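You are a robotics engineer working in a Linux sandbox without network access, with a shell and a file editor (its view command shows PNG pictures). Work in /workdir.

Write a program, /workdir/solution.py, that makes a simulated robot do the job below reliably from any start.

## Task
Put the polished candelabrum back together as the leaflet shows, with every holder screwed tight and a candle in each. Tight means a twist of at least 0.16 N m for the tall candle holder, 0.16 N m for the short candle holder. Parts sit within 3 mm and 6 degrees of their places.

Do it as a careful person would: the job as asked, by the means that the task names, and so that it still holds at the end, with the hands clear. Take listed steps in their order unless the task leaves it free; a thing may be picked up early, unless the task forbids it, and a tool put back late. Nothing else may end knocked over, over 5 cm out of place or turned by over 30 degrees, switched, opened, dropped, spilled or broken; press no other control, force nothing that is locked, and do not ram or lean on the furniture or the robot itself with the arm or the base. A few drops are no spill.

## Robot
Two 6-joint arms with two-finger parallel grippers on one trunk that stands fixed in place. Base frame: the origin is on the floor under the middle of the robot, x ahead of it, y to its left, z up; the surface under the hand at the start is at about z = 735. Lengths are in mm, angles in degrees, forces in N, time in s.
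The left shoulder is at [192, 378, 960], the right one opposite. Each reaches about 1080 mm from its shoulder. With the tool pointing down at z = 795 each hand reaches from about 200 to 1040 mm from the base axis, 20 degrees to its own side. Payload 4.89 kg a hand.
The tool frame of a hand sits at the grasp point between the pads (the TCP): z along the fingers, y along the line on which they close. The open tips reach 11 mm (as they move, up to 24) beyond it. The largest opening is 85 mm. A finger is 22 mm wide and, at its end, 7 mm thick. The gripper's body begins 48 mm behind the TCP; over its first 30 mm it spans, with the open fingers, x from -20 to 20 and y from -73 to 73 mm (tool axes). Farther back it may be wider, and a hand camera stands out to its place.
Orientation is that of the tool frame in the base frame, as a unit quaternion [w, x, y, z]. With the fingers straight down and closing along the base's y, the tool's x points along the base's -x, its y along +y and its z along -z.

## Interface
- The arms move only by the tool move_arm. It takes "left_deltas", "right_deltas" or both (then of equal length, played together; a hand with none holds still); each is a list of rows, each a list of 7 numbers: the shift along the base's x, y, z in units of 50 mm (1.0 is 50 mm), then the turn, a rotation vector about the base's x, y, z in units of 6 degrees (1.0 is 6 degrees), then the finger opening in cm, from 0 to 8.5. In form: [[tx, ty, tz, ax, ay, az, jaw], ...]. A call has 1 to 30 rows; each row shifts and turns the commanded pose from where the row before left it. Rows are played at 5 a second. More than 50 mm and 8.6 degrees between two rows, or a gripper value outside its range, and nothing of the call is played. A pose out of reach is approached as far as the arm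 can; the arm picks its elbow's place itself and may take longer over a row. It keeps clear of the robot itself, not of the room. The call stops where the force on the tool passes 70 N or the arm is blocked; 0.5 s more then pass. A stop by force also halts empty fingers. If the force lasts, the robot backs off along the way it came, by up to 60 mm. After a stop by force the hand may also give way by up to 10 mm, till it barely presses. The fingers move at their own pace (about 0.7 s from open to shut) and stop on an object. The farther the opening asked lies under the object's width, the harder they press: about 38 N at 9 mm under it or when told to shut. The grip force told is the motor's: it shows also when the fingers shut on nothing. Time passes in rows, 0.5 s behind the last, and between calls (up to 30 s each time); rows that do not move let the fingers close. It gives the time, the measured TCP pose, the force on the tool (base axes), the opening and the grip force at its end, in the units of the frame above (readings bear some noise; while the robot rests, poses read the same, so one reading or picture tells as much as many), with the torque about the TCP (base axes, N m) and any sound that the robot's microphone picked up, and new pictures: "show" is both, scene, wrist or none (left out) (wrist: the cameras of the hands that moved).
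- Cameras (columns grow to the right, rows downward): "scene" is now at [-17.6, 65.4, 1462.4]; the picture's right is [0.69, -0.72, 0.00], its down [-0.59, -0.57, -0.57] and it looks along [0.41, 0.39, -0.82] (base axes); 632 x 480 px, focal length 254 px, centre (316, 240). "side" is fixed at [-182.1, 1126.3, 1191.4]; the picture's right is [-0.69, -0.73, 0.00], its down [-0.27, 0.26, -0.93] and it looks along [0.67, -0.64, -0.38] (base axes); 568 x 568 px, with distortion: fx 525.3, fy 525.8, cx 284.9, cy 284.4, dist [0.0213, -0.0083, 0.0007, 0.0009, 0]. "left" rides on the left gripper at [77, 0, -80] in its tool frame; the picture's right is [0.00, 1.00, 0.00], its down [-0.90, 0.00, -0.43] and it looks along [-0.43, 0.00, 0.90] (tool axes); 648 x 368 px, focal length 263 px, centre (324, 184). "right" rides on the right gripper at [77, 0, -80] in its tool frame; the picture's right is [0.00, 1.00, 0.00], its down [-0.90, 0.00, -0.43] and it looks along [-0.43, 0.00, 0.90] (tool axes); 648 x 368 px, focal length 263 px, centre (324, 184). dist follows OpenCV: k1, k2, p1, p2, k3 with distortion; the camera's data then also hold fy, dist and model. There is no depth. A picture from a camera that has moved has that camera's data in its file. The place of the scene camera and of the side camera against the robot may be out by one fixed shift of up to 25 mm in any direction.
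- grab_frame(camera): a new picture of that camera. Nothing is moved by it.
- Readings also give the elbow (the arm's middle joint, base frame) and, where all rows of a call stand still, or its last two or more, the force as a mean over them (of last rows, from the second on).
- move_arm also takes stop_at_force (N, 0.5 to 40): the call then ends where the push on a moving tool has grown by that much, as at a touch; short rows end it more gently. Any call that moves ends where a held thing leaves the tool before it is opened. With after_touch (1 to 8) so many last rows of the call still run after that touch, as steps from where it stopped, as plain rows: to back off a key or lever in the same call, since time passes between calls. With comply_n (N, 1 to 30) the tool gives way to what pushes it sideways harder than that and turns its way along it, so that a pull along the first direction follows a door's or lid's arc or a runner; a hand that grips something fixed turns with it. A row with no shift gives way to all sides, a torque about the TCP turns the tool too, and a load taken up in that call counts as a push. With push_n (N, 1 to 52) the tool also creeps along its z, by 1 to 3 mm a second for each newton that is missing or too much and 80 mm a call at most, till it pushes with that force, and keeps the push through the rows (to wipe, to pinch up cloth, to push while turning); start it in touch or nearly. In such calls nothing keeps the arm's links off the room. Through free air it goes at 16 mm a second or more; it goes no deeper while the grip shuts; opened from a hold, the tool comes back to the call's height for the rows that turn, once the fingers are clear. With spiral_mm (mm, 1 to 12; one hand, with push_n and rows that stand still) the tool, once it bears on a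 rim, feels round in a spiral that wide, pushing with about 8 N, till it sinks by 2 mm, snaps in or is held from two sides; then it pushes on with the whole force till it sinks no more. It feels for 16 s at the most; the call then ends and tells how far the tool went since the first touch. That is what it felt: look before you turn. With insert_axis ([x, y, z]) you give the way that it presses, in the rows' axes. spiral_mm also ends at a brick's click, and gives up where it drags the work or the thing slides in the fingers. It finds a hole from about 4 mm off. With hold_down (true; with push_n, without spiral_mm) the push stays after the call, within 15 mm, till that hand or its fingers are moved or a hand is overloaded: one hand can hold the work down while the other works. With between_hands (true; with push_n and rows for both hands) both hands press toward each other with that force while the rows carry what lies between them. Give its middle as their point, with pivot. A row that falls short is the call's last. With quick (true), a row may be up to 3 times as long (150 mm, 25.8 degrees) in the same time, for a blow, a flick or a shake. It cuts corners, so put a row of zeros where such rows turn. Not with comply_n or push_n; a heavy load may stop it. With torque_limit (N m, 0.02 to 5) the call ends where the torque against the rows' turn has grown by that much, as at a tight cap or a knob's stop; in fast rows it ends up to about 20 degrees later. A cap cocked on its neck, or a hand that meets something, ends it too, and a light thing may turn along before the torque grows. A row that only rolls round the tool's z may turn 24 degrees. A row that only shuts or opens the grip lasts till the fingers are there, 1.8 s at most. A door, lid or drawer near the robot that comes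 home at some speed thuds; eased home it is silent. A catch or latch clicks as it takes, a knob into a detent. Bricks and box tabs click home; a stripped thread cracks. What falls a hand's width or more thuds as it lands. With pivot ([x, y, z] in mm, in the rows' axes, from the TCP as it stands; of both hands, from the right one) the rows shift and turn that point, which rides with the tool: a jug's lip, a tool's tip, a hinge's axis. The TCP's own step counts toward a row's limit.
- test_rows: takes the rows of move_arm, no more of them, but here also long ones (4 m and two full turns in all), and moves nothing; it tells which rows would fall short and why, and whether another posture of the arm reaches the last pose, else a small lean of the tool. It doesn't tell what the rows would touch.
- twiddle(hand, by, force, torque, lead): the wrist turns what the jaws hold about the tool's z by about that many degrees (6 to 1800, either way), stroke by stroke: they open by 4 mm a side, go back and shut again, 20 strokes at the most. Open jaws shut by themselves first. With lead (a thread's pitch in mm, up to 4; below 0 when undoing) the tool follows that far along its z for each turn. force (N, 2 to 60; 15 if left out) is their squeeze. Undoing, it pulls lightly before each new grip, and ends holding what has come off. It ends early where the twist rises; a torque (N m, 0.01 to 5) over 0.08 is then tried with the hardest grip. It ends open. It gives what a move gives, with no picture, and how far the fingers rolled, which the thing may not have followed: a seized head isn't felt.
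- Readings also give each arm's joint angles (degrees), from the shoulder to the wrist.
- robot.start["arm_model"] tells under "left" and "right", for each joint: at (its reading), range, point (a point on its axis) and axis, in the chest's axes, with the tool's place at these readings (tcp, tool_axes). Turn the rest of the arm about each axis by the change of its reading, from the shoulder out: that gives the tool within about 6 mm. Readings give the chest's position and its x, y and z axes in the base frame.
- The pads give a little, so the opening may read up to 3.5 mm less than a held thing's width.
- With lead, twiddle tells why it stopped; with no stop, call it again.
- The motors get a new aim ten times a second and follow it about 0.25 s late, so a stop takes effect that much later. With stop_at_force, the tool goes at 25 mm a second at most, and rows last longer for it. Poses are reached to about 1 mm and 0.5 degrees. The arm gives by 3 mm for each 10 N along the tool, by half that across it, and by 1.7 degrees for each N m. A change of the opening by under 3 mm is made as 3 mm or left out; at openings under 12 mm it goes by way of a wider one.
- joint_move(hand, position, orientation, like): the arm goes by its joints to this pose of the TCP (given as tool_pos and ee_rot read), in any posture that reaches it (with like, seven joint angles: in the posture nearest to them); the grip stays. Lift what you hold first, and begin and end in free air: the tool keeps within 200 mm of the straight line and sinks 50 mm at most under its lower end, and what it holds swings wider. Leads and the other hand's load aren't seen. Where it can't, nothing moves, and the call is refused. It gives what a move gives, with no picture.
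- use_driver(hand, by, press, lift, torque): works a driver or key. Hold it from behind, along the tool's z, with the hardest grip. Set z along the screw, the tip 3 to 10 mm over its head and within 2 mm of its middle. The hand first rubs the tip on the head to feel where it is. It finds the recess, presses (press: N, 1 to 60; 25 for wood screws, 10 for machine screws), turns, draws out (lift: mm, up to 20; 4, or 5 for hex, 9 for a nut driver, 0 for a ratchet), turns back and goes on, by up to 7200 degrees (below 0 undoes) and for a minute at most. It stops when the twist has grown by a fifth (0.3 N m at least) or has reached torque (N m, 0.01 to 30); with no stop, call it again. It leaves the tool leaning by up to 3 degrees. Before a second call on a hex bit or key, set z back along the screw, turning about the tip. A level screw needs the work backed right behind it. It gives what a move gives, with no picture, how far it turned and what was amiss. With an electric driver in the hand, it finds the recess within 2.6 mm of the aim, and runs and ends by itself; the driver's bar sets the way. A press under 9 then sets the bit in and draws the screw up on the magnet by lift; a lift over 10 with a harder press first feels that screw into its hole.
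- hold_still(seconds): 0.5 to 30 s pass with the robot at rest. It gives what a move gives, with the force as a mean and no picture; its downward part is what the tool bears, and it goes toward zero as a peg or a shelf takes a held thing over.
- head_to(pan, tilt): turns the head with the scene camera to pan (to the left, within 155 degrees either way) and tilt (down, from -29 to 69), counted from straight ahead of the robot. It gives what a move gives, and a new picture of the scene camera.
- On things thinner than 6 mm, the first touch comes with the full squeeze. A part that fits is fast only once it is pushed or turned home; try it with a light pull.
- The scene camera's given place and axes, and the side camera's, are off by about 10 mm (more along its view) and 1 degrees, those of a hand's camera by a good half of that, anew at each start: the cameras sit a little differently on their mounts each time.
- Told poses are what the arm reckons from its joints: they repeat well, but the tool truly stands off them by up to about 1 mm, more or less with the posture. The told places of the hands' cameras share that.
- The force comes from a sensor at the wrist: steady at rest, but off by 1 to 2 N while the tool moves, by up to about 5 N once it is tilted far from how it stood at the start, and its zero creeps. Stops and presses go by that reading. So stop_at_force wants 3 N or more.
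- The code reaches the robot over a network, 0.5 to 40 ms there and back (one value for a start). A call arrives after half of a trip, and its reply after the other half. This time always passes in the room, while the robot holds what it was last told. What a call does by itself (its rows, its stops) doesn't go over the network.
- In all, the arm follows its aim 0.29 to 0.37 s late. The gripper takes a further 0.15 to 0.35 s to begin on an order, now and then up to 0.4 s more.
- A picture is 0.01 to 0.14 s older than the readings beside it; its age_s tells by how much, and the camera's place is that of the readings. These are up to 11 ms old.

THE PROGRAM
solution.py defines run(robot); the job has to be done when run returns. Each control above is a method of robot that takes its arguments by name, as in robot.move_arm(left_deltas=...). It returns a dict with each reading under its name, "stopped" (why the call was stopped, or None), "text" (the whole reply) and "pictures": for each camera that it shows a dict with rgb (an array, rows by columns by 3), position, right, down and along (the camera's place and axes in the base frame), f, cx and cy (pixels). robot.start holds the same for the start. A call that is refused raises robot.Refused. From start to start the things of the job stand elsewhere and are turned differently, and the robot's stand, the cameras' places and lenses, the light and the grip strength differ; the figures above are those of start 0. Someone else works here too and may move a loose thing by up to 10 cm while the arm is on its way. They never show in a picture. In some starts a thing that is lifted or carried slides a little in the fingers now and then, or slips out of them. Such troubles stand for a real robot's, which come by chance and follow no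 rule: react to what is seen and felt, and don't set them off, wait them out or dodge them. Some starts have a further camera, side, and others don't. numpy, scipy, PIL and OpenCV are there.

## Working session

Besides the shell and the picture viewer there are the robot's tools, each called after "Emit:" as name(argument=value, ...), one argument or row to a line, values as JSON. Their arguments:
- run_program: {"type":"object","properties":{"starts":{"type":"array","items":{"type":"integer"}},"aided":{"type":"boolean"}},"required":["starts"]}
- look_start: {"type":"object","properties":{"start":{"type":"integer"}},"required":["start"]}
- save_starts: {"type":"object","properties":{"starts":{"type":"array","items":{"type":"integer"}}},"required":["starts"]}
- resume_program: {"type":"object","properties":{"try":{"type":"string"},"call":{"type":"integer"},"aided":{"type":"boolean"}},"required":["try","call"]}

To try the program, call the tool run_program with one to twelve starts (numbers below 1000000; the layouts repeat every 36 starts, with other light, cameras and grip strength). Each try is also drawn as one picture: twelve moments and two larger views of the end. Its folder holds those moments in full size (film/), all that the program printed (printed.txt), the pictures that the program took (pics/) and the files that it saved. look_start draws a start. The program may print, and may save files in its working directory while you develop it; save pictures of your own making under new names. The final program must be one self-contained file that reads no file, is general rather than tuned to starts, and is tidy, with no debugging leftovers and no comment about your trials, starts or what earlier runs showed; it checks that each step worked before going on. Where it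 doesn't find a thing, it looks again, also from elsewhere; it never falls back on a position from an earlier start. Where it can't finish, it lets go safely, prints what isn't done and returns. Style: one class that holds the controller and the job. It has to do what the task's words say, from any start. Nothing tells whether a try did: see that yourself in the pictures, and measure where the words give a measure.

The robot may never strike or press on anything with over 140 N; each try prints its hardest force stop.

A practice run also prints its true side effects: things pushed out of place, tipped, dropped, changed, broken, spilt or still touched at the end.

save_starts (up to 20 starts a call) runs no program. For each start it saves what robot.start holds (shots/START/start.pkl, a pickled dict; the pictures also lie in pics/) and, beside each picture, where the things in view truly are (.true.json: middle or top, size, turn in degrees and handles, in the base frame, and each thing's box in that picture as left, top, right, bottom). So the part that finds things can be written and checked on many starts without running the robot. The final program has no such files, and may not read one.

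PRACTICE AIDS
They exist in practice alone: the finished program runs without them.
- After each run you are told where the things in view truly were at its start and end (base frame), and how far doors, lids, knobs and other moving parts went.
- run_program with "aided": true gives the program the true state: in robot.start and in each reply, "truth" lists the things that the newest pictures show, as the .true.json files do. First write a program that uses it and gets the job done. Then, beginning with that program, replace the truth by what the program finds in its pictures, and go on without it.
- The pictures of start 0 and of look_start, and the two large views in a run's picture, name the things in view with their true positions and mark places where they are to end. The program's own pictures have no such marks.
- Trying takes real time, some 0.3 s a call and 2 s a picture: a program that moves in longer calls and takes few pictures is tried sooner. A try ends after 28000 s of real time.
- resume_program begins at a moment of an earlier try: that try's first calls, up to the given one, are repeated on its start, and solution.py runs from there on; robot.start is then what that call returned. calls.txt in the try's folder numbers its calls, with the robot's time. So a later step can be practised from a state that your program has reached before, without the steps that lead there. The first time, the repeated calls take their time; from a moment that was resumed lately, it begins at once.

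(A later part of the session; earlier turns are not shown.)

```bash
cd /workdir && ls && wc -l src/*.py dev/*.py && tail -40 runs/023_start5/log.txt
```

```text
build.sh
cal1.py
cal2.py
dd.py
dev
dv.py
m2.py
m3.py
m4.py
m5.py
meas.py
mont.py
pics
pp.py
rr.py
runs
shots
solution.py
src
start0
t1.py
t10.py
t11.py
t12.py
t13.py
t14.py
t15.py
t16.py
t17.py
t18.py
t19.py
t2.py
t20.py
t3.py
t4.py
t5.py
t6.py
t7.py
t8.py
t9.py
tab.py
tab.txt
tab2.py
v
    97 src/00_head.py
   383 src/10_motion.py
   306 src/20_see.py
   341 src/30_parts.py
   238 src/40_handle.py
   160 src/50_job.py
    15 dev/collect.py
     9 dev/e1.py
    23 dev/e10.py
    19 dev/e11.py
    36 dev/e2.py
    35 dev/e3.py
    28 dev/e4.py
    28 dev/e5.py
    10 dev/e6.py
    27 dev/e7.py
    13 dev/e8.py
    42 dev/e9.py
    49 dev/hooks.py
    48 dev/lib0.py
  1907 total
[959 #354 p101]   spiral left 1.5 [-1.5 -0.2] stopped in row 3 (left hand): it sank and bears again, or is held from two sides; the commanded pose is now the measured one
[1027 #355 p101]   twiddle None 1030.0 dz -2.1 45.1
[1077 #356 p101]   twiddle the twist at the wrist rose to the torque asked for 465.0 dz -0.5 45.1
[1079 #358 p101]   twist 0.01 0.23 [ 0.1 -0.1 -0.1 -1.2 -0.1]
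[1082 #361 p102] placed short holder [-2.  -0.5  0. ] 0.0 0.52
[1082 #361 p102] placed short holder [-24.  93. 892.] t 0 y 0 d [0. 0. 0.] g 0 0 m 0.0 err [ 1.4  1.  -1.5] t0
[1082 #361 p102] ===== short holder 2
[1095 #366 p104] stud 2 shift [-0.3  1.8  0. ] vs branch [0.  2.3 0. ] 0.66
[1109 #371 p106] inspect short holder [-77. 151. 758.] t 87 y 179 d [ 0.4 -0.3  0. ] g 482 477 m 0.54 err [ 0.   0.1 -0.1] t87
[1116 #374 p107]   still short holder 0.3 0.27
[1116 #374 p107] exact short holder [-77. 151. 758.] t 87 y 179 d [0. 0. 0.] g 482 477 m 0.54 err [ 0.   0.1 -0.1] t87
[1121 #377 p107] pick short holder left [359.  30.] bite 8.5 open 48.5 cost 34 w 30.0 29.4 [-0.2  0.4 -0.1]
[1131 #382 p107] set down short holder 0 [-74. 346. 762.] [300. -57.] dz 1.2
[1142 #388 p109] inspect short holder [-75. 346. 762.] t 0 y 0 d [-0.4  0.   0. ] g 814 954 m 0.83 err [0.4 1.8 0. ] t0
[1148 #391 p110]   still short holder 0.92 0.83
[1148 #391 p110] exact short holder [-75. 346. 762.] t 0 y 0 d [-0.6  0.   0. ] g 0 0 m 0.0 err [-0.2  1.8  0. ] t0
[1153 #394 p110] pick short holder left [315.   0.] bite 8.5 open 48.5 cost 8 w 30.5 30.9 [0.6 0.6 0.2]
[1161 #398 p111] hover left [-45.   0.] foot [ 0.  -0.  42.4] snap [-0.1  0.6  0. ] 0.38 err [ 0.3  1.2 -0.3] t1
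[1163 #399 p111]   touch True left 4.4 [0.7 0.3] [0.9, 2.3, 0.0]
[1181 #400 p111]   spiral left 0.4 [-0.4  0.3] None
[1248 #401 p111]   twiddle None 1040.0 dz -2.9 44.9
[1295 #402 p111]   twiddle the twist at the wrist rose to the torque asked for 434.0 dz -1.0 44.4
[1297 #404 p111]   twist 0.01 0.26 [ 0.2  0.  -0.1 -0.9  0.2]
[1300 #407 p112] placed short holder [-0.2 -0.5  0. ] 0.0 0.45
[1300 #407 p112] placed short holder [-119.    1.  892.] t 0 y 0 d [0. 0. 0.] g 0 0 m 0.0 err [ 0.9  1.1 -1.5] t0
[1300 #407 p112] ===== short holder 3
[1314 #412 p114] stud 3 shift [-1.9  0.7  0. ] vs branch [-4.1  1.1  0. ] 0.61
[1344 #418 p116] inspect short holder [ 82.   0. 758.] t 87 y -65 d [1.4 0.7 0. ] g 282 278 m 0.35 no truth
[1344 #418 p116] TROUBLE there is no way to take the short holder
    assemble>fit>fetch
[1344 #418 p116] ===== short holder 3
[1359 #423 p118] stud 3 shift [-2.2  1.   0. ] vs branch [-4.4  1.4  0. ] 0.57
[1386 #428 p120] inspect short holder [ 81.  -1. 758.] t 87 y -68 d [-1.2 -1.2  0. ] g 332 328 m 0.4 no truth
[1386 #428 p120] TROUBLE there is no way to take the short holder
    assemble>fit>fetch
[1386 #428 p120] ===== short holder 3
[1400 #433 p122] stud 3 shift [-2.3  1.   0. ] vs branch [-4.5  1.4  0. ] 0.59
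[1436 #441 p124] inspect short holder [ 81.  -0. 758.] t 87 y -67 d [0.7 0.7 0. ] g 265 260 m 0.32 no truth
[1436 #441 p124] TROUBLE there is no way to take the short holder
    assemble>fit>fetch
```

```bash
cd /workdir && cat src/00_head.py src/10_motion.py
```

```text
"""Reassembles the candelabrum: column, collar, branch, tall holder, pans, short holders, candles.

Units are mm, degrees and N, in the robot's base frame. A hand pose is (x, y, z, yaw, tilt):
the jaws always close along a level line, and a positive tilt lowers the camera's side.
"""
import functools
import itertools
from types import SimpleNamespace

import cv2
import numpy as np
from scipy.optimize import least_squares
from scipy.spatial.transform import Rotation

HANDS = ("left", "right")
UP = np.array([0.0, 0.0, 1.0])

# The hand camera in the tool frame: its place, and its right, down and along as columns.
CAMERA_AT = np.array([77.0, 0.0, -80.0])
CAMERA_AXES = np.array([[0.0, -0.9026, -0.4305], [1.0, 0.0, 0.0], [0.0, -0.4305, 0.9026]])

# The table and the felt mat on it. Mat axes: x away from the robot, y to the left.
TABLE_Z = 735.0
TABLE_FRONT = -200.0
MAT_Z = 743.0
MAT_HALF = np.array([160.0, 400.0])
LEAFLET_HALF = np.array([10.0, 227.0, 160.0])
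LEAFLET_LEAN = 30.0
RACK_MARGIN = np.array([20.0, 20.0, 20.0])
PEG_HEIGHT = 10.0
SETTLING = 25.0

# Each kind of part, in heights above its own foot: how many there are; the tilts at which it can
# rest on a table; the sharp rims on its top and its outline, as (radius, height); the cylinders
# that enclose it, as (radius, bottom, top); and where it is gripped, as (width, height).
CUP = [(14.5, -22), (14.5, -3), (15.8, -2.8), (15.8, 0), (11.6, 0), (11.2, -18), (0, -18)]
KINDS = {
    "base": SimpleNamespace(
        count=1, tilts=(0,), rims=[], grip=None,
        outline=[(53, 6), (50, 10), (36, 17), (24, 24), (15, 30), (5, 30), (5, 126), (2.5, 130), (2.5, 141), (0, 141)],
        body=[(50, 6, 14), (38, 14, 22), (24, 22, 30), (5.5, 30, 130), (2.5, 130, 141)]),
    "branch": SimpleNamespace(
        count=1, tilts=(0,), rims=[(13.8, 41)], grip=(34.5, 24.5),
        outline=[(5, 16), (14, 16), (14, 41), (5, 41)], body=[(14, 16, 41)]),
    "pan": SimpleNamespace(
        count=4, tilts=(0, 180), rims=[(24.9, 10)], grip=(49.7, 9.0),
        outline=[(3.5, 0), (11, 0), (20, 4), (25, 9), (25, 10), (23.5, 10), (19, 5), (11, 1.5), (3.5, 1.5)],
        body=[(25, 0, 10)]),
    "column": SimpleNamespace(
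        count=1, tilts=(0, 81, 180), rims=[(13.1, 58), (6.2, 58)], grip=(40.0, 41.0),
        outline=[(6.2, 0), (14.5, 0), (14.5, 1), (12.5, 7), (17.5, 25), (21, 40), (21, 45), (13.1, 58), (6.2, 58)],
        body=[(16, 0, 20), (21, 20, 49), (18, 49, 54), (15.5, 54, 56), (13.5, 56, 58)]),
    "tall holder": SimpleNamespace(
        count=1, tilts=(0, 82, 180), rims=[(15.9, 52), (11.6, 52)], grip=(30.5, 41.0),
        outline=[(2.5, 0), (10, 0), (10, 2.5), (7.3, 4.5), (7.3, 22)] + [(r, 52 + z) for r, z in CUP],
        body=[(10, 0, 25), (16, 25, 52)]),
    "short holder": SimpleNamespace(
        count=4, tilts=(0, 87, 180), rims=[(15.9, 38), (11.6, 38)], grip=(30.5, 27.0),
        outline=[(2.5, 0), (10.5, 0), (10.5, 2.5), (7.3, 7)] + [(r, 38 + z) for r, z in CUP],
        body=[(11, 0, 11), (16, 11, 38)]),
    "collar": SimpleNamespace(
        count=1, tilts=(0, 90), rims=[(12.7, 20), (6.2, 20)], grip=(34.3, 10.0),
        outline=[(6.2, 0), (12.7, 0), (15.5, 4), (17.3, 10), (15.5, 16), (12.7, 19.2), (12.7, 20), (6.2, 20)],
        body=[(17.3, 0, 16), (15, 16, 18), (13, 18, 20)]),
    "candle": SimpleNamespace(
        count=5, tilts=(0, 90), rims=[], grip=(20.9, 58.0),
        outline=[(0, 0), (10.5, 0), (10.5, 86), (7, 95), (0, 100)], body=[(10.5, 0, 100)]),
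}
SMALL_KINDS = ["column", "tall holder", "short holder", "collar"]
BASE_HALF = 57.5
ARM_CURVE = [(13, 23.5), (28, 26), (40, 23), (55, 12), (68, 4), (78, 2.5), (88, 6), (93, 15), (93, 22)]
ARM_END = [(4.5, 21), (11.3, 34), (11.3, 35.5), (2.6, 35.5), (2.6, 47.5), (0, 47.5)]
ARM_BODY = [((13, 25), (38, 25), 6), ((38, 25), (70, 2), 6.5), ((68, 4), (95, 6), 7.5),
            ((93, 8), (93, 35.5), 11.3), ((93, 35.5), (93, 48), 2.6)]
ARM_REACH = 93.0
DISC = (11.3, 35.5)

# The places of the leaflet, in its order: the kind of part, the arm (None for the middle), the
# height of the part's foot there, and the height of the rod, stud or cup that it has to pass first.
PLACES = [SimpleNamespace(kind=kind, arm=arm, z=MAT_Z + z, entry=MAT_Z + entry) for kind, arms, z, entry in (
    ("column", [None], 30.0, 141.0), ("collar", [None], 88.0, 141.0), ("branch", [None], 92.0, 141.0),
    ("tall holder", [None], 132.0, 141.0), ("pan", range(4), 128.0, 140.0), ("short holder", range(4), 129.5, 140.0),
    ("candle", range(4), 149.5, 167.5), ("candle", [None], 166.0, 184.0)) for arm in arms]
THREAD = 4.0
TIGHT = 0.16

# Handling: the hand's tilts for standing and for lying parts, how far the finger tips may reach past
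# the gripping place, and the ways that the hand goes around a grip.
TILTS = (0.0, 15.0, -15.0, 30.0, -30.0, 45.0, -45.0)
LYING_TILTS = (0.0, 15.0, -15.0, 30.0, -30.0, 38.0, 45.0, -45.0, -53.0, -60.0)
BITES = {12.0: 0.0, 8.5: 8.0, 6.0: 25.0, 3.5: 70.0}
SQUEEZE = 10.0
RELEASE = 14.0
BACK_OFF = 65.0
LIFT = 70.0
HOVER = 12.0
SEATED = 3.5


class CandelabrumJob:
    def __init__(self, robot):
        self.robot = robot
        self.reading = dict(robot.start)
        self.jaw = {hand: min(85.0, self.reading[f"{hand}_grip_width"]) for hand in HANDS}
        self.arms = {hand: self.measure_arm(hand) for hand in HANDS}
        self.mount = {hand: np.zeros(6) for hand in HANDS}
        self.cast = dict.fromkeys(HANDS + ("scene",), (0.0, 0.0))
        self.held = dict.fromkeys(HANDS)
        self.ordered = dict.fromkeys(HANDS)
        self.calibrated = []
        self.shapes = {kind: self.shape(kind) for kind in KINDS}
        self.mat = None
        self.leaflet = None
        self.rack = None
        self.pegs = []
        self.parts = []

    # ------------------------------------------------------------------ geometry

    @staticmethod
    def wrap(angle):
        return (angle + 180.0) % 360.0 - 180.0

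    @staticmethod
    def heading(angle):
        return np.array([np.cos(np.radians(angle)), np.sin(np.radians(angle)), 0.0])

    @staticmethod
    def bearing(vector):
        return float(np.degrees(np.arctan2(vector[1], vector[0])))

    @staticmethod
    def spin(angle):
        return Rotation.from_euler("z", angle, degrees=True).as_matrix()

    @staticmethod
    def tool_axes(pose):
        """The tool's x, y and z as columns, for one pose or an array of them."""
        yaw, tilt = np.radians(pose[..., 3]), np.radians(pose[..., 4])
        c, s, ct, st = np.cos(yaw), np.sin(yaw), np.cos(tilt), np.sin(tilt)
        columns = [(-c * ct, -s * ct, -st), (-s, c, 0 * c), (c * st, s * st, -ct)]
        return np.stack([np.stack(column, -1) for column in columns], -1)

    @staticmethod
    def axes_along(axis):
        """Some right-handed axes whose third is the given one."""
        side = np.cross(axis, UP if abs(axis[2]) < 0.9 else [0.0, -1.0, 0.0])
        side /= np.linalg.norm(side)
        return np.stack([side, np.cross(axis, side), axis], 1)

    def on_mat(self, x, y, z=MAT_Z):
        return self.mat.centre + self.spin(self.mat.yaw) @ [x, y, z]

    def in_mat_axes(self, points):
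        return (points - self.mat.centre) @ self.spin(self.mat.yaw)

    # ------------------------------------------------------------------ kinematics

    def measure_arm(self, hand):
        """Link lengths, bending senses and joint zeros, taken from the robot's arm model."""
        model = self.reading["arm_model"][hand]
        chest = np.array(self.reading["chest position"])
        point, axis = np.array(model["point"]) + chest, np.array(model["axis"])
        tcp, axes = np.array(model["tcp"]) + chest, np.array(model["tool_axes"]).T
        across = axis[1]
        wrist = point[5] + axis[5] * ((point[6] - point[5]) @ axis[5])
        upper, fore = np.cross(across, point[3] - point[1]), np.cross(across, point[4] - point[3])
        used = [0, 1, 3, 4, 5, 6]
        arm = SimpleNamespace(
            root=point[0], tool=np.linalg.norm(tcp - wrist), knuckle=(wrist - point[5]) @ axis[5],
            upper=np.linalg.norm(upper), fore=np.linalg.norm(fore),
            offsets=(np.array([point[1], point[4], wrist]) - point[0]) @ across,
            side=np.sign(np.cross(wrist - point[0], across)[2]),
            bend=np.sign(np.cross(upper, fore) @ across),
            flip=np.sign(np.cross(across, axes[:, 2]) @ axis[5]),
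            senses=np.sign([axis[0][2], 1, axis[3] @ across, axis[4] @ across, 1, axis[6] @ axes[:, 2]]),
            limits=np.array(model["range"])[used], zeros=np.zeros(6))
        arm.zeros = np.array(model["at"])[used] - self.posture(arm, tcp[None], axes[None]).joints[0]
        return arm

    def posture(self, arm, tcp, axes):
        """Joint angles and joint places that bring the tool to the given places and axes."""
        def angle(a, b, about):
            return np.degrees(np.arctan2((np.cross(a, b) * about).sum(-1), (a * b).sum(-1)))

        along = axes[:, :, 2]
        wrist = tcp - arm.tool * along
        out = wrist - arm.root
        lateral = arm.offsets[2] / np.maximum(np.hypot(out[:, 0], out[:, 1]), 1.0)
        swing = np.arctan2(out[:, 1], out[:, 0]) + arm.side * np.arccos(np.clip(lateral, -1, 1))
        across = np.stack([np.cos(swing), np.sin(swing), 0 * swing], 1)
        pitch = arm.flip * np.cross(across, along)
        pitch /= np.maximum(np.linalg.norm(pitch, axis=1, keepdims=True), 1e-9)
        span = out - arm.knuckle * pitch - arm.offsets[2] * across
        length = np.linalg.norm(span, axis=1, keepdims=True)
        share = (arm.upper ** 2 - arm.fore ** 2 + length ** 2) / (2 * length)
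        rise = np.sqrt(np.maximum(arm.upper ** 2 - share ** 2, 0.0))
        upper = (share * span - arm.bend * rise * np.cross(across, span)) / length
        fore = span - upper
        joints = arm.zeros + arm.senses * np.stack([
            np.degrees(swing), angle(UP, upper, across), angle(upper, fore, across),
            angle(fore, pitch, across), angle(across, along, pitch), angle(pitch, axes[:, :, 0], along)], 1)
        middle = arm.limits.mean(1)
        joints = middle + self.wrap(joints - middle)
        slack = np.minimum(joints - arm.limits[:, 0], arm.limits[:, 1] - joints)
        slack[:, 2] = np.minimum(slack[:, 2], joints[:, 2] - 12.0)
        slack[:, 4] = np.minimum(joints[:, 4], 180.0 - joints[:, 4]) - 20.0
        slack[np.abs(lateral) > 0.8] = -1.0
        outer, inner = arm.offsets[0] * across, arm.offsets[1] * across
        chain = [arm.root + outer, arm.root + upper + outer, arm.root + upper + inner,
                 arm.root + span + inner, wrist - arm.knuckle * pitch, wrist]
        return SimpleNamespace(joints=joints, slack=slack, chain=np.stack(chain, 1))

    def posture_at(self, hand, poses):
        return self.posture(self.arms[hand], poses[:, :3], self.tool_axes(poses))

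    # ------------------------------------------------------------------ clearance

    @staticmethod
    def tip_reach(opening):
        """How far the finger tips stand beyond the TCP at this opening."""
        return np.sqrt(57.0 ** 2 - (opening / 2 - 5.5) ** 2) - 32.5

    def hand_balls(self, opening):
        """The hand as balls (x, y, z, radius) in the tool frame."""
        tip, half = self.tip_reach(opening), opening / 2
        balls = [(x, side * (half + y), tip - back, radius) for side in (-1, 1)
                 for xs, y, back, radius in (((-9, 0, 9), 2, 2, 2), ((-9, 0, 9), 5.5, 2, 2),
                                             ((-7, 7), 7, 11, 6.5), ((-7, 7), 7, 21, 6.5),
                                             ((-7, 7), 7, 31, 6.5), ((-8, 8), 10, 44, 10),
                                             ((-8, 8), 25, 48, 11)) for x in xs]
        balls += [(0, side * y, z, radius) for side in (-1, 1) for y, z, radius in (
            (min(half + 22, 60), -50, 21), (57, -78, 22), (18, -70, 24), (25, -95, 28))]
        balls += [(81, -10, -100, 21), (81, 10, -100, 21), (55, 0, -118, 14),
                  (-43, -18, -100, 22), (-43, 18, -100, 22)]
        balls += [(0, 0, z, 46) for z in (-125, -160, -200)]
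        return np.array(balls, float)

    @staticmethod
    def link_balls(chain):
        """The arm's links as balls along the chain of its joints."""
        balls = []
        for link, (count, radius) in enumerate(((6, 66), (2, 66), (7, 50), (3, 56), (3, 54))):
            share = np.linspace(0, 1, count)[None, :, None]
            centres = chain[:, link, None] * (1 - share) + chain[:, link + 1, None] * share
            balls.append(np.concatenate([centres, np.full(centres.shape[:2] + (1,), radius)], 2))
        return np.concatenate(balls, 1)

    def box(self, centre, yaw, half, lean=0.0):
        axes = self.spin(yaw) @ Rotation.from_euler("y", lean, degrees=True).as_matrix()
        return SimpleNamespace(centre=np.array(centre, float), axes=axes, half=np.array(half, float), round=False)

    def rod(self, start, end, radius):
        length = np.linalg.norm(end - start)
        return SimpleNamespace(centre=(start + end) / 2, axes=self.axes_along((end - start) / length),
                               half=np.array([radius, radius, length / 2]), round=True)

    @staticmethod
    def distance(solids, balls):
        """The gap between each ball and the solid nearest to it."""
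        flat = balls.reshape(-1, 4)
        gap = np.full(len(flat), 60.0)
        for solid in solids:
            reach = np.abs(solid.axes) @ solid.half + 60.0
            near = np.flatnonzero((np.abs(flat[:, :3] - solid.centre) < reach + flat[:, 3:]).all(1))
            local = np.abs((flat[near, :3] - solid.centre) @ solid.axes)
            if solid.round:
                local[:, 0], local[:, 1] = np.hypot(local[:, 0], local[:, 1]), -1e3
            local -= solid.half
            signed = np.linalg.norm(np.maximum(local, 0), axis=1) + np.minimum(local.max(1), 0)
            gap[near] = np.minimum(gap[near], signed - flat[near, 3])
        return gap.reshape(balls.shape[:-1])

    def part_solids(self, part):
        def at(*place):
            return part.foot + part.axes @ place

        solids = [self.rod(at(0, 0, low), at(0, 0, high), radius) for radius, low, high in KINDS[part.kind].body]
        if part.kind == "base":
            solids.append(self.box(at(0, 0, 3), part.yaw, (BASE_HALF, BASE_HALF, 3)))
        if part.kind == "branch":
            for x, y, _ in map(self.heading, (0, 90, 180, 270)):
                solids += [self.rod(at(r0 * x, r0 * y, z0), at(r1 * x, r1 * y, z1), radius)
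                           for (r0, z0), (r1, z1), radius in ARM_BODY]
        return solids

    def mat_solid(self):
        return self.box(self.on_mat(0, 0, TABLE_Z), self.mat.yaw, (*MAT_HALF, MAT_Z - TABLE_Z))

    def table_top(self):
        return [self.box(self.on_mat(100, 0, TABLE_Z - 35), self.mat.yaw, (310, 620, 35)), self.mat_solid()]

    def things(self, without=None):
        """All that stands on the table; before the survey, the room that it may take."""
        things = [self.leaflet or self.box(self.on_mat(330, 0, TABLE_Z + 130), self.mat.yaw, (20, 450, 160), LEAFLET_LEAN)]
        if not self.parts:
            things += [self.box(self.on_mat(0, 0, TABLE_Z), self.mat.yaw, (260, 450, 70)),
                       self.box(self.on_mat(0, -150, TABLE_Z), self.mat.yaw, (160, 250, 150))]
        things += self.pegs + ([self.rack] if self.rack else [])
        return things + [solid for part in self.parts if part is not without for solid in self.part_solids(part)]

    def solids(self):
        return self.table_top() + self.things()

    def load_balls(self, hand):
        grip = self.held[hand]
        return grip and np.column_stack([grip.hull, np.full(len(grip.hull), 2.0)])

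    def robot_solids(self, hand):
        """The robot's own stand and head post, this arm's shoulder and the whole other arm."""
        other = self.other(hand)
        pose = self.pose(other)
        chain = self.posture_at(other, pose[None]).chain[0]
        stand = [self.box((0, 0, 740), 0, (140, 570, 62)), self.box((-60, 0, 1170), 0, (90, 70, 370))]
        stand += [self.rod(arm.root - 160 * UP, arm.root + 70 * UP, 72) for arm in self.arms.values()]
        arm = [self.rod(a, b, 85) for a, b in zip(chain, chain[1:])] + [self.rod(chain[-1], pose[:3], 120)]
        return stand, arm

    def clearance(self, hand, poses, opening, solids, load=None):
        """For each pose, the least gap between arm, hand or load and anything else; -99 out of reach."""
        posture = self.posture_at(hand, poses)
        reachable = posture.slack.min(1) > 4.0
        gaps = np.full(len(poses), -99.0)
        if not reachable.any():
            return gaps
        local = self.hand_balls(opening)
        local[:, 3] += np.where(local[:, 3] > 12, 4.0, 0.0)
        if load is not None:
            local = np.vstack([local, load])
        poses = poses[reachable]
        balls = np.repeat(local[None], len(poses), 0)
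        balls[..., :3] = poses[:, None, :3] + local[:, :3] @ self.tool_axes(poses).transpose(0, 2, 1)
        links = self.link_balls(posture.chain[reachable])
        stand, other_arm = self.robot_solids(hand)
        gaps[reachable] = np.min([
            self.distance(solids + stand + other_arm, balls).min(1),
            self.distance(solids + other_arm, links).min(1),
            self.distance(stand, links[:, -6:]).min(1),
            self.gap_to_upper_arm(posture.chain[reachable], balls)], 0)
        return gaps

    @staticmethod
    def gap_to_upper_arm(chain, balls):
        start, step = chain[:, None, 0], (chain[:, 1] - chain[:, 0])[:, None]
        share = np.clip(((balls[..., :3] - start) * step).sum(-1) / (step * step).sum(-1), 0, 1)
        apart = np.linalg.norm(balls[..., :3] - start - share[..., None] * step, axis=-1)
        return (apart - balls[..., 3]).min(1) - 66.0

    # ------------------------------------------------------------------ moving

    @staticmethod
    def other(hand):
        return HANDS[1 - HANDS.index(hand)]

    def command(self, control, **arguments):
        reply = getattr(self.robot, control)(**arguments)
        self.reading.update(reply)
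        return reply

    def measured_axes(self, hand):
        w, x, y, z = self.reading[f"{hand}_ee_rot"]
        return Rotation.from_quat([x, y, z, w]).as_matrix()

    def pose(self, hand):
        axes = self.measured_axes(hand)
        yaw = self.bearing(axes[:, 1]) - 90.0
        tilt = np.degrees(np.arctan2(axes[:, 2] @ self.heading(yaw), -axes[2, 2]))
        return np.array([*self.reading[f"{hand}_tool_pos"], self.wrap(yaw), tilt])

    @staticmethod
    def raised(pose, by):
        return pose + [0, 0, by, 0, 0]

    @staticmethod
    def subdivide(way, step, eased=False):
        """Poses along a polyline of poses, at most step mm and 8 degrees apart."""
        poses = [way[0]]
        for a, b in zip(way, way[1:]):
            need = max(np.linalg.norm((b - a)[:3]) / step, np.linalg.norm((b - a)[3:]) / 8.0)
            count = max(1, int(np.ceil(need)))
            weights = np.array([0.4, 0.8] + [1.0] * (count - 2) + [0.8, 0.4] if eased and count > 1 else [1.0] * count)
            poses += list(a + np.cumsum(weights)[:, None] / weights.sum() * (b - a))
            if eased and b is not way[-1]:
                poses.append(b)
        return np.array(poses)

    def follow(self, hand, way, step=40.0, **options):
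        """Plays straight legs from where the hand is through the given poses. True unless stopped."""
        start, ordered = self.pose(hand), self.ordered[hand]
        if ordered is not None and np.linalg.norm(ordered - start[:3]) < 1.5:
            start[:3] += 0.75 * (ordered - start[:3])
        poses = self.subdivide([start] + list(way), step, eased=True)
        self.ordered[hand] = None
        axes = self.tool_axes(poses)
        axes[0] = self.measured_axes(hand)
        turns = Rotation.from_matrix(axes[1:] @ axes[:-1].transpose(0, 2, 1)).as_rotvec(degrees=True)
        rows = np.column_stack([np.diff(poses[:, :3], axis=0) / 50.0, turns / 6.0,
                                np.full(len(turns), self.jaw[hand] / 10.0)])
        for first in range(0, len(rows), 30):
            reply = self.command("move_arm", **{f"{hand}_deltas": rows[first:first + 30].tolist()}, **options)
            if reply["stopped"]:
                return False
        self.ordered[hand] = poses[-1, :3]
        return True

    def near_yaw(self, hand, pose):
        """The same pose, with its yaw counted from the hand's present one."""
        yaw = self.pose(hand)[3]
        return np.array([*pose[:3], yaw + self.wrap(pose[3] - yaw), pose[4]])

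    def slide(self, hand, pose, step=20.0, **options):
        return self.follow(hand, [self.near_yaw(hand, pose)], step, **options)

    def set_jaw(self, hand, opening):
        self.jaw[hand] = float(np.clip(opening, 0.0, 85.0))
        self.command("move_arm", **{f"{hand}_deltas": [[0.0] * 6 + [self.jaw[hand] / 10.0]]})
        return self.reading[f"{hand}_grip_width"]

    def ways(self, hand, start, goal):
        """Possible routes between two poses, the simplest first."""
        root = self.arms[hand].root
        out = (start[:3] + goal[:3]) / 2 - root
        for height in (None, 900.0, 960.0, 1020.0, 1080.0, 1140.0):
            if height is None:
                yield [goal]
                height = max(start[2], goal[2])
            elif height < max(start[2], goal[2]):
                continue
            first, last = self.raised(start, height - start[2]), self.raised(goal, height - goal[2])
            yield [first, last, goal]
            for radius, swing in itertools.product((560.0, 400.0, 700.0), (0.0, 25.0, -25.0)):
                place = root + radius * self.heading(self.bearing(out) + swing)
                via = np.array([place[0], place[1], height, (start[3] + goal[3]) / 2, 0.0])
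                yield [first, via, last, goal]
                yield [self.raised(start, 30.0), via, self.raised(goal, 30.0), goal]

    def route(self, hand, goal):
        """A route to the goal that keeps the joints in range and clear of everything, or None."""
        start, goal = self.pose(hand), self.near_yaw(hand, goal)
        solids, load = self.solids(), self.load_balls(hand)
        opening = self.reading[f"{hand}_grip_width"]
        ends = self.clearance(hand, np.array([start, goal]), opening, solids, load)
        if ends[1] < 0:
            return None
        roll = np.diff(self.posture_at(hand, np.array([start, goal])).joints[:, 5])[0]
        direct = self.posture_at(hand, self.subdivide([start, goal], 25.0)).joints[:, 5]
        goal[3] += 360.0 * np.round((roll - self.wrap(np.diff(direct)).sum()) / 360.0) * -self.arms[hand].senses[5]
        for way in self.ways(hand, start, goal):
            poses = self.subdivide([start] + way, 15.0)
            posture = self.posture_at(hand, poses)
            if np.abs(np.diff(posture.joints, axis=0)).max() > 25.0 or posture.slack[2:].min(initial=9.0) <= 4.0:
                continue
            from_ends = [gap - 2.0 + 0.3 * np.linalg.norm(poses[:, :3] - end[:3], axis=1)
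                         for gap, end in zip(ends, (start, goal))]
            needed = np.minimum(np.minimum(*from_ends), 22.0)
            if (self.clearance(hand, poses, opening, solids, load) >= needed)[1:].all():
                return way
        return None

    def travel(self, hand, goal, way=None):
        """Brings the hand through free air to the goal."""
        way = way or self.route(hand, goal)
        if way is None:
            raise RuntimeError(f"no clear way for the {hand} hand")
        if not self.follow(hand, way, 30.0 if self.held[hand] else 45.0):
            raise RuntimeError(f"the {hand} hand was stopped on its way")
        if np.linalg.norm(self.pose(hand)[:3] - goal[:3]) > 6.0:
            raise RuntimeError(f"the {hand} hand fell short")

    def rest_pose(self, hand):
        """A pose high beside the robot, where this arm leaves the table to the other."""
        root, outward = self.arms[hand].root, 1.0 if hand == "left" else -1.0
        swing = outward * np.clip(outward * self.bearing(self.mat.centre - root) + 75.0, 20.0, 100.0)
        place = root + 400.0 * self.heading(swing)
        return np.array([place[0], place[1], 1130.0, swing, 0.0])

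    def rest(self, hand):
        goal = self.rest_pose(hand)
        if np.linalg.norm(self.pose(hand)[:3] - goal[:3]) > 20.0:
            self.travel(hand, goal)
```

```bash
cd /workdir && cat src/20_see.py
```

```text
    # ------------------------------------------------------------------ pictures

    def picture(self, camera):
        """A new picture, with the camera's place as told and the hand's pose beside it."""
        data = self.robot.grab_frame(camera=camera)["pictures"][camera]
        left, _, right = np.linalg.svd(np.stack([data["right"], data["down"], data["along"]], 1))
        view = SimpleNamespace(camera=camera, rgb=np.asarray(data["rgb"]), focal=float(data["f"]),
                               middle=np.array([data["cx"], data["cy"]]) - 0.5,
                               told_at=np.array(data["position"], float), told_axes=left @ right, opening=None, maps={})
        if camera in HANDS:
            view.opening = self.reading[f"{camera}_grip_width"]
            view.tcp, view.tool = self.pose(camera)[:3], self.measured_axes(camera)
        return self.aim(view, self.mount.get(camera, np.zeros(6)))

    @staticmethod
    def aim(view, mount):
        """Corrects the camera's told place and axes for the way it sits on its mount."""
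        view.at = view.told_at + view.told_axes @ mount[:3]
        view.axes = view.told_axes @ Rotation.from_rotvec(mount[3:6], degrees=True).as_matrix()
        return view

    @staticmethod
    def project(view, points):
        local = (points - view.at) @ view.axes
        return view.middle + view.focal * local[..., :2] / np.maximum(local[..., 2:], 1.0)

    @staticmethod
    def rays(view, pixels):
        flat = (pixels - view.middle) / view.focal
        rays = np.concatenate([flat, np.ones(flat.shape[:-1] + (1,))], -1) @ view.axes.T
        return rays / np.linalg.norm(rays, axis=-1, keepdims=True)

    def unproject(self, view, pixels, z):
        rays = self.rays(view, pixels)
        return view.at + rays * (z - view.at[2]) / np.minimum(rays[..., 2:], -1e-3)

    def sample(self, view, image, points, kind=cv2.INTER_LINEAR):
        """The image's values where the points (rows by columns by 3) appear; zero outside it."""
        pixels = np.clip(self.project(view, points), -9.0, 9999.0).astype(np.float32)
        return cv2.remap(image, pixels[..., 0], pixels[..., 1], kind)

    def grid(self, centre, yaw, half, pitch):
        """A level grid of points: rows run along the heading, columns to its left."""
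        x, y = (np.arange(-h, h + pitch / 2, pitch) for h in half)
        return centre + x[:, None, None] * self.heading(yaw) + y[None, :, None] * self.heading(yaw + 90.0)

    def unhidden(self, view, margin=2):
        """1 where the picture shows something other than its own hand's fingers."""
        mask = np.ones(view.rgb.shape[:2], np.uint8)
        if view.opening is not None:
            tip, half = self.tip_reach(view.opening), view.opening / 2
            blocks = (((12, -1, 14, tip + 1), (12, -1, 14, tip - 38)),
                      ((15, -2, 22, tip - 35), (18, -2, 36, tip - 46)),
                      ((18, -2, 36, tip - 44), (21, -half, 75 - half, -50)),
                      ((21, -half, 75 - half, -47), (21, -half, 75 - half, -80)))
            for side, block in itertools.product((-1, 1), blocks):
                corners = np.array([(x, side * (half + y), z) for wide, inner, outer, z in block
                                    for x in (-wide, wide) for y in (inner, outer)])
                pixels = self.project(view, view.tcp + corners @ view.tool.T)
                cv2.fillConvexPoly(mask, cv2.convexHull(np.round(pixels).astype(np.int32)), 0)
        return cv2.erode(mask, np.ones((2 * margin + 1,) * 2, np.uint8), borderValue=0)

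    def colours(self, view, blur):
        """The picture's red and blue against its green (as logarithms), and the green itself."""
        rgb = cv2.GaussianBlur(view.rgb.astype(np.float32), (0, 0), blur) + 6.0
        red, blue = (np.log(rgb[..., channel] / rgb[..., 1]) - cast
                     for channel, cast in zip((0, 2), self.cast[view.camera]))
        return red, blue, rgb[..., 1]

    def balance(self, views):
        """Learns a camera's colour cast from the bright and nearly colourless things that it sees."""
        camera, tints = views[0].camera, []
        self.cast[camera] = (0.0, 0.0)
        for view in views:
            colours = np.dstack(self.colours(view, 1.0)) * self.unhidden(view)[..., None]
            if camera in HANDS:
                colours = self.sample(view, colours, self.grid(self.mat.centre + MAT_Z * UP, self.mat.yaw,
                                                               MAT_HALF - 40.0, 2.0), cv2.INTER_NEAREST)
            colours = colours.reshape(-1, 3)
            tints.append(colours[(colours[:, 2] > 125) & (colours[:, 2] < 235) & (np.abs(colours[:, :2]) < 0.13).all(1), :2])
        tints = np.vstack(tints)
        if len(tints) > 200:
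            cast = np.median(tints, 0)
            for _ in range(3):
                cast = np.median(tints[np.argsort(np.abs(tints - cast).sum(1))[:len(tints) // 2]], 0)
            self.cast[camera] = tuple(map(float, cast))

    def feltness(self, view, blur):
        """Above about 0.25 on the wine-red felt, near zero or below on wood, metal and paper."""
        red, blue, _ = self.colours(view, blur)
        return np.minimum(red + blue, 0.3 + 5.0 * blue) * self.unhidden(view)

    # ------------------------------------------------------------------ the table

    def mosaic(self, scenes, points):
        """The mean of the views' maps at the points, nearer views counting more, and their weight."""
        total, weight = 0.0, 0.02
        for view, image in scenes:
            values = self.sample(view, image, points)
            trust = (300.0 / np.linalg.norm(points - view.at, axis=-1)) ** 2 * (values != 0)
            total, weight = total + trust * values, weight + trust
        return (total / weight).astype(np.float32), weight

    def find_mat(self, views, middle, half, pitch, yaws):
        """The felt rectangle's middle and heading, searched for around a place."""
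        scenes = [(view, np.clip((self.feltness(view, 1.2) - 0.17) / 0.1, -1.0, 1.0) * self.unhidden(view))
                  for view in views]
        middle = middle * [1, 1, 0] + MAT_Z * UP
        felt = self.mosaic(scenes, self.grid(middle, 0.0, (half, half), pitch))[0]
        if views[0].camera not in HANDS:
            felt = np.maximum(felt, -0.3)
        centre, size = (len(felt) - 1) / 2, tuple(2 * (MAT_HALF[::-1] / pitch).astype(int) + 1)
        fits = []
        for yaw in yaws:
            turned = cv2.warpAffine(felt, cv2.getRotationMatrix2D((centre, centre), -yaw, 1.0), felt.shape)
            _, score, _, (column, row) = cv2.minMaxLoc(cv2.boxFilter(turned, -1, size))
            place = middle * [1, 1, 0] + self.spin(yaw) @ [pitch * (row - centre), pitch * (column - centre), 0.0]
            fits.append(SimpleNamespace(centre=place, score=score,
                                        yaw=yaw if place @ self.heading(yaw) > 0 else self.wrap(yaw + 180.0)))
        return max(fits, key=lambda fit: fit.score)

    def find_leaflet(self, views):
        """The leaning leaflet as a box, from the plane on which two pictures of its print agree."""
        def plane(x, turn, pitch):
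            axes = self.part_axes(self.mat.yaw + turn, LEAFLET_LEAN)
            return (self.on_mat(x, 0.0, TABLE_Z) + np.arange(20.0, 290.0, pitch)[:, None, None] * axes[:, 2]
                    + np.arange(-450.0, 450.0, pitch)[None, :, None] * axes[:, 1])

        def agreement(x, turn):
            a, b = (self.sample(view, print_, plane(x, turn, 5.0)).ravel() for view, print_ in prints)
            a, b = a * (b != 0), b * (a != 0)
            return a @ b / np.sqrt((a @ a + 0.5) * (b @ b + 0.5)), x, turn

        prints, papers = [], []
        for view in views:
            red, blue, green = self.colours(view, 6.0)
            prints.append((view, np.log(self.colours(view, 2.0)[2] / green) * self.unhidden(view, 8) * (red < 0.12)))
            papers.append((view, np.where((red < 0.1) & (blue < -0.03), 1.0, -1.0) * self.unhidden(view)))
        _, x, turn = max(agreement(x, turn) for x in np.arange(170.0, 400.0, 6.0) for turn in np.arange(-36, 37, 3.0))
        score, x, turn = max(agreement(x + dx, turn + more) for dx in np.arange(-6.0, 7.0) for more in np.arange(-3, 3.1, 0.5))
        if score < 0.3:
            return None
        points = plane(x, turn, 5.0)
        paper = self.mosaic(papers, points)[0].mean(0)
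        foot = points[0, np.convolve(paper, np.ones(int((LEAFLET_HALF[1] - 15.0) * 2 / 5.0)), "same").argmax()]
        axes = self.part_axes(self.mat.yaw + turn, LEAFLET_LEAN)
        return self.box(foot + axes @ (LEAFLET_HALF * [1, 0, 1] - [0.0, 0.0, 16.0]), self.mat.yaw + turn,
                        LEAFLET_HALF, LEAFLET_LEAN)

    def felt_matches(self, views, search):
        """Pairs of pixels that show the same bit of the felt's grain in two pictures."""
        points = self.grid(self.on_mat(0.0, 0.0), self.mat.yaw, MAT_HALF + 60.0, 1.0)
        grains, usable = [], []
        for view in views:
            grey = self.sample(view, view.rgb.astype(np.float32).mean(2), points, cv2.INTER_CUBIC)
            grains.append(cv2.GaussianBlur(grey, (0, 0), 0.7) - cv2.GaussianBlur(grey, (0, 0), 3.0))
            felt = (self.sample(view, self.feltness(view, 2.0), points) > 0.2) & (
                np.linalg.norm(points - view.at, axis=-1) < 420.0)
            usable.append(cv2.erode(felt.astype(np.uint8), np.ones((31, 31), np.uint8), borderValue=0))
        matches, wide = [], 14 + search
        for a, b in itertools.combinations(range(len(views)), 2):
            found = []
            shared = np.argwhere((usable[a] & usable[b])[wide:-wide:14, wide:-wide:14]) * 14 + wide
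            for row, column in shared[::1 + len(shared) // 60]:
                fit = cv2.matchTemplate(grains[b][row - wide:row + wide + 1, column - wide:column + wide + 1],
                                        grains[a][row - 14:row + 15, column - 14:column + 15], cv2.TM_CCOEFF_NORMED)
                _, peak, _, (u, v) = cv2.minMaxLoc(fit)
                if peak > 0.45 and 0 < min(u, v) and max(u, v) < 2 * search:
                    shift = [v + self.peak_offset(*fit[v - 1:v + 2, u]) - search,
                             u + self.peak_offset(*fit[v, u - 1:u + 2]) - search, 0.0]
                    found.append([points[row, column], points[row, column] + self.spin(self.mat.yaw) @ shift])
            if len(found) >= 6:
                found = np.array(found)
                shifts = found[:, 1] - found[:, 0]
                agreed = np.linalg.norm(shifts - np.median(shifts, 0), axis=1) < 1.5 + search / 5
                if agreed.sum() >= max(6, len(found) / 2):
                    matches.append((views[a], self.project(views[a], found[agreed, 0]),
                                    views[b], self.project(views[b], found[agreed, 1])))
        return matches

    @staticmethod
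    def peak_offset(before, peak, after):
        return 0.5 * (before - after) / np.minimum(before + after - 2 * peak, -1e-9)

    def fit_mount(self, views):
        """How the camera sits on its hand, such that its pictures agree on the felt; None if unsure."""
        def misfit(mount):
            for view in views:
                self.aim(view, mount)
            apart = [(self.project(b, self.unproject(a, in_a, MAT_Z)) - in_b).ravel() for a, in_a, b, in_b in matches]
            return np.concatenate(apart + [mount / [20, 20, 20, 1.5, 1.5, 1.5]])

        mount = self.mount[views[0].camera]
        for search in (24, 4):
            matches = self.felt_matches([self.aim(view, mount) for view in views], search)
            if len(matches) < 6:
                return None
            fit = least_squares(misfit, mount, loss="soft_l1", f_scale=0.3)
            mount = fit.x
        misfit(mount)
        self.note('mount', mount.round(2), 'pairs', len(matches), 'n', len(fit.fun) // 2, 'res', np.median(np.abs(fit.fun)).round(2))  #DEV
        return mount if np.median(np.abs(fit.fun)) < 0.6 else None

    def view_poses(self, target, distance, yaws, pitches):
        """Hand poses from which the camera looks at the target, by heading and pitch."""
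        poses = np.array([[0.0, 0.0, 0.0, yaw, 64.5 - pitch] for yaw in yaws for pitch in pitches])
        poses[:, :3] = target - self.tool_axes(poses) @ (CAMERA_AT + distance * CAMERA_AXES[:, 2])
        return poses

    def look_from(self, hand, poses, costs):
        """Takes a picture from the cheapest of the poses that the hand can get to; None if there is none."""
        self.rest(self.other(hand))
        gaps = self.clearance(hand, poses, self.reading[f"{hand}_grip_width"], self.solids(), self.load_balls(hand))
        for index in [index for index in np.argsort(costs) if gaps[index] > 12.0][:6]:
            way = self.route(hand, poses[index])
            if way:
                self.travel(hand, poses[index], way)
                return self.picture(hand)
        return None

    def hands_for(self, place):
        """The hands with a calibrated camera, the one that reaches the place most easily first."""
        return sorted(self.calibrated, key=lambda hand: abs(np.linalg.norm((place - self.arms[hand].root)[:2]) - 520.0))

    def look(self, hands, target, distance, yaw, pitch):
        """A picture of the target by the first hand that can take one, about as asked; else None."""
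        for hand in hands:
            farther = (0.0, 35.0, 80.0, 140.0)
            poses = [self.view_poses(target, distance + more, yaw + np.arange(-180, 180, 15),
                                     np.clip(pitch + np.arange(-27, 19, 9), 20, 90)) for more in farther]
            costs = [np.hypot(some[:, 3] - yaw, 3 * (64.5 - some[:, 4] - pitch)) + more for some, more in zip(poses, farther)]
            view = self.look_from(hand, np.vstack(poses), np.concatenate(costs))
            if view:
                return view
        return None

    def calibrate(self, hand):
        """Looks at the felt from several sides to learn how this hand's camera sits."""
        root = self.arms[hand].root
        spots = [self.on_mat(x, y) for x in (-70.0, 0.0) for y in (-300.0, -200.0, 180.0, 260.0)]
        spots.sort(key=lambda spot: abs(np.linalg.norm((spot - root)[:2]) - 560.0))
        views = []
        for spot in spots[:3]:
            ahead = self.bearing(spot - root)
            for x, y, distance, turn, pitch in ((0, 60, 300, -80, 64), (50, -50, 290, -20, 55), (-20, 0, 230, 0, 72),
                                                (30, 50, 290, 25, 86), (0, -60, 270, 80, 64)):
                target = spot + self.spin(self.mat.yaw) @ [x, y, 0.0]
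                views += filter(None, [self.look([hand], target, distance, ahead + turn, pitch)])
            if views:
                self.balance(views)
                mount = self.fit_mount(views)
                if mount is not None:
                    self.mount[hand] = mount
                    self.calibrated.append(hand)
                    return views
        return []

    def find_table(self):
        """The mat as the head's camera sees it, with the head turned if need be."""
        for pan in (None, 0.0, 45.0, -45.0):
            if pan is not None:
                self.command("head_to", pan=pan, tilt=50.0)
            view = self.picture("scene")
            self.balance([view])
            mat = self.find_mat([view], np.array([500.0, 0.0, 0.0]), 1100.0, 6.0, np.arange(-90.0, 90.0, 1.5))
            self.note('scene mat', mat.centre.round(), mat.yaw, round(mat.score, 2))  #DEV
            if mat.score > 0.0:
                return mat
        raise RuntimeError("the mat is not in sight")

    def overview(self, turn):
        """Pictures that cover the table from above."""
        views = []
        for x, y, pitch in ((-90, -240, 72), (170, -230, 81), (190, -60, 72), (190, 60, 90), (-90, 20, 72),
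                            (-90, 290, 72), (110, 290, 72)):
            target = self.on_mat(x, y)
            views.append(self.look(self.hands_for(target), target, 310.0, self.mat.yaw + turn, pitch))
        return list(filter(None, views))

    def survey(self):
        """Finds the mat, calibrates the hands' cameras on it, then finds the leaflet and the parts."""
        self.mat = self.find_table()
        for hand in HANDS:
            self.rest(hand)
        self.mat = self.find_table()
        views = [view for hand in HANDS for view in self.calibrate(hand)]
        if not views:
            raise RuntimeError("neither camera could be calibrated on the felt")
        views += self.overview(0.0)
        for hand in self.calibrated:
            own = [view for view in views if view.camera == hand]
            self.balance(own)
            mount = self.fit_mount(own)
            self.mount[hand] = self.mount[hand] if mount is None else mount
            for view in own:
                self.aim(view, self.mount[hand])
        self.mat = self.find_mat(views, self.mat.centre, 520.0, 1.0, self.mat.yaw + np.arange(-4.0, 4.1, 0.25))
        for turn in (25.0, 10.0):
            sides = [self.look(self.hands_for(self.on_mat(0, 220 * side)), self.on_mat(260, 130 * side, 790),
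                               400.0, self.mat.yaw - turn * side, 35.0) for side in (1, -1)]
            self.leaflet = all(sides) and self.find_leaflet(sides) or None
            if self.leaflet:
                break
        self.dev_views = views, sides  #DEV
        return views
```

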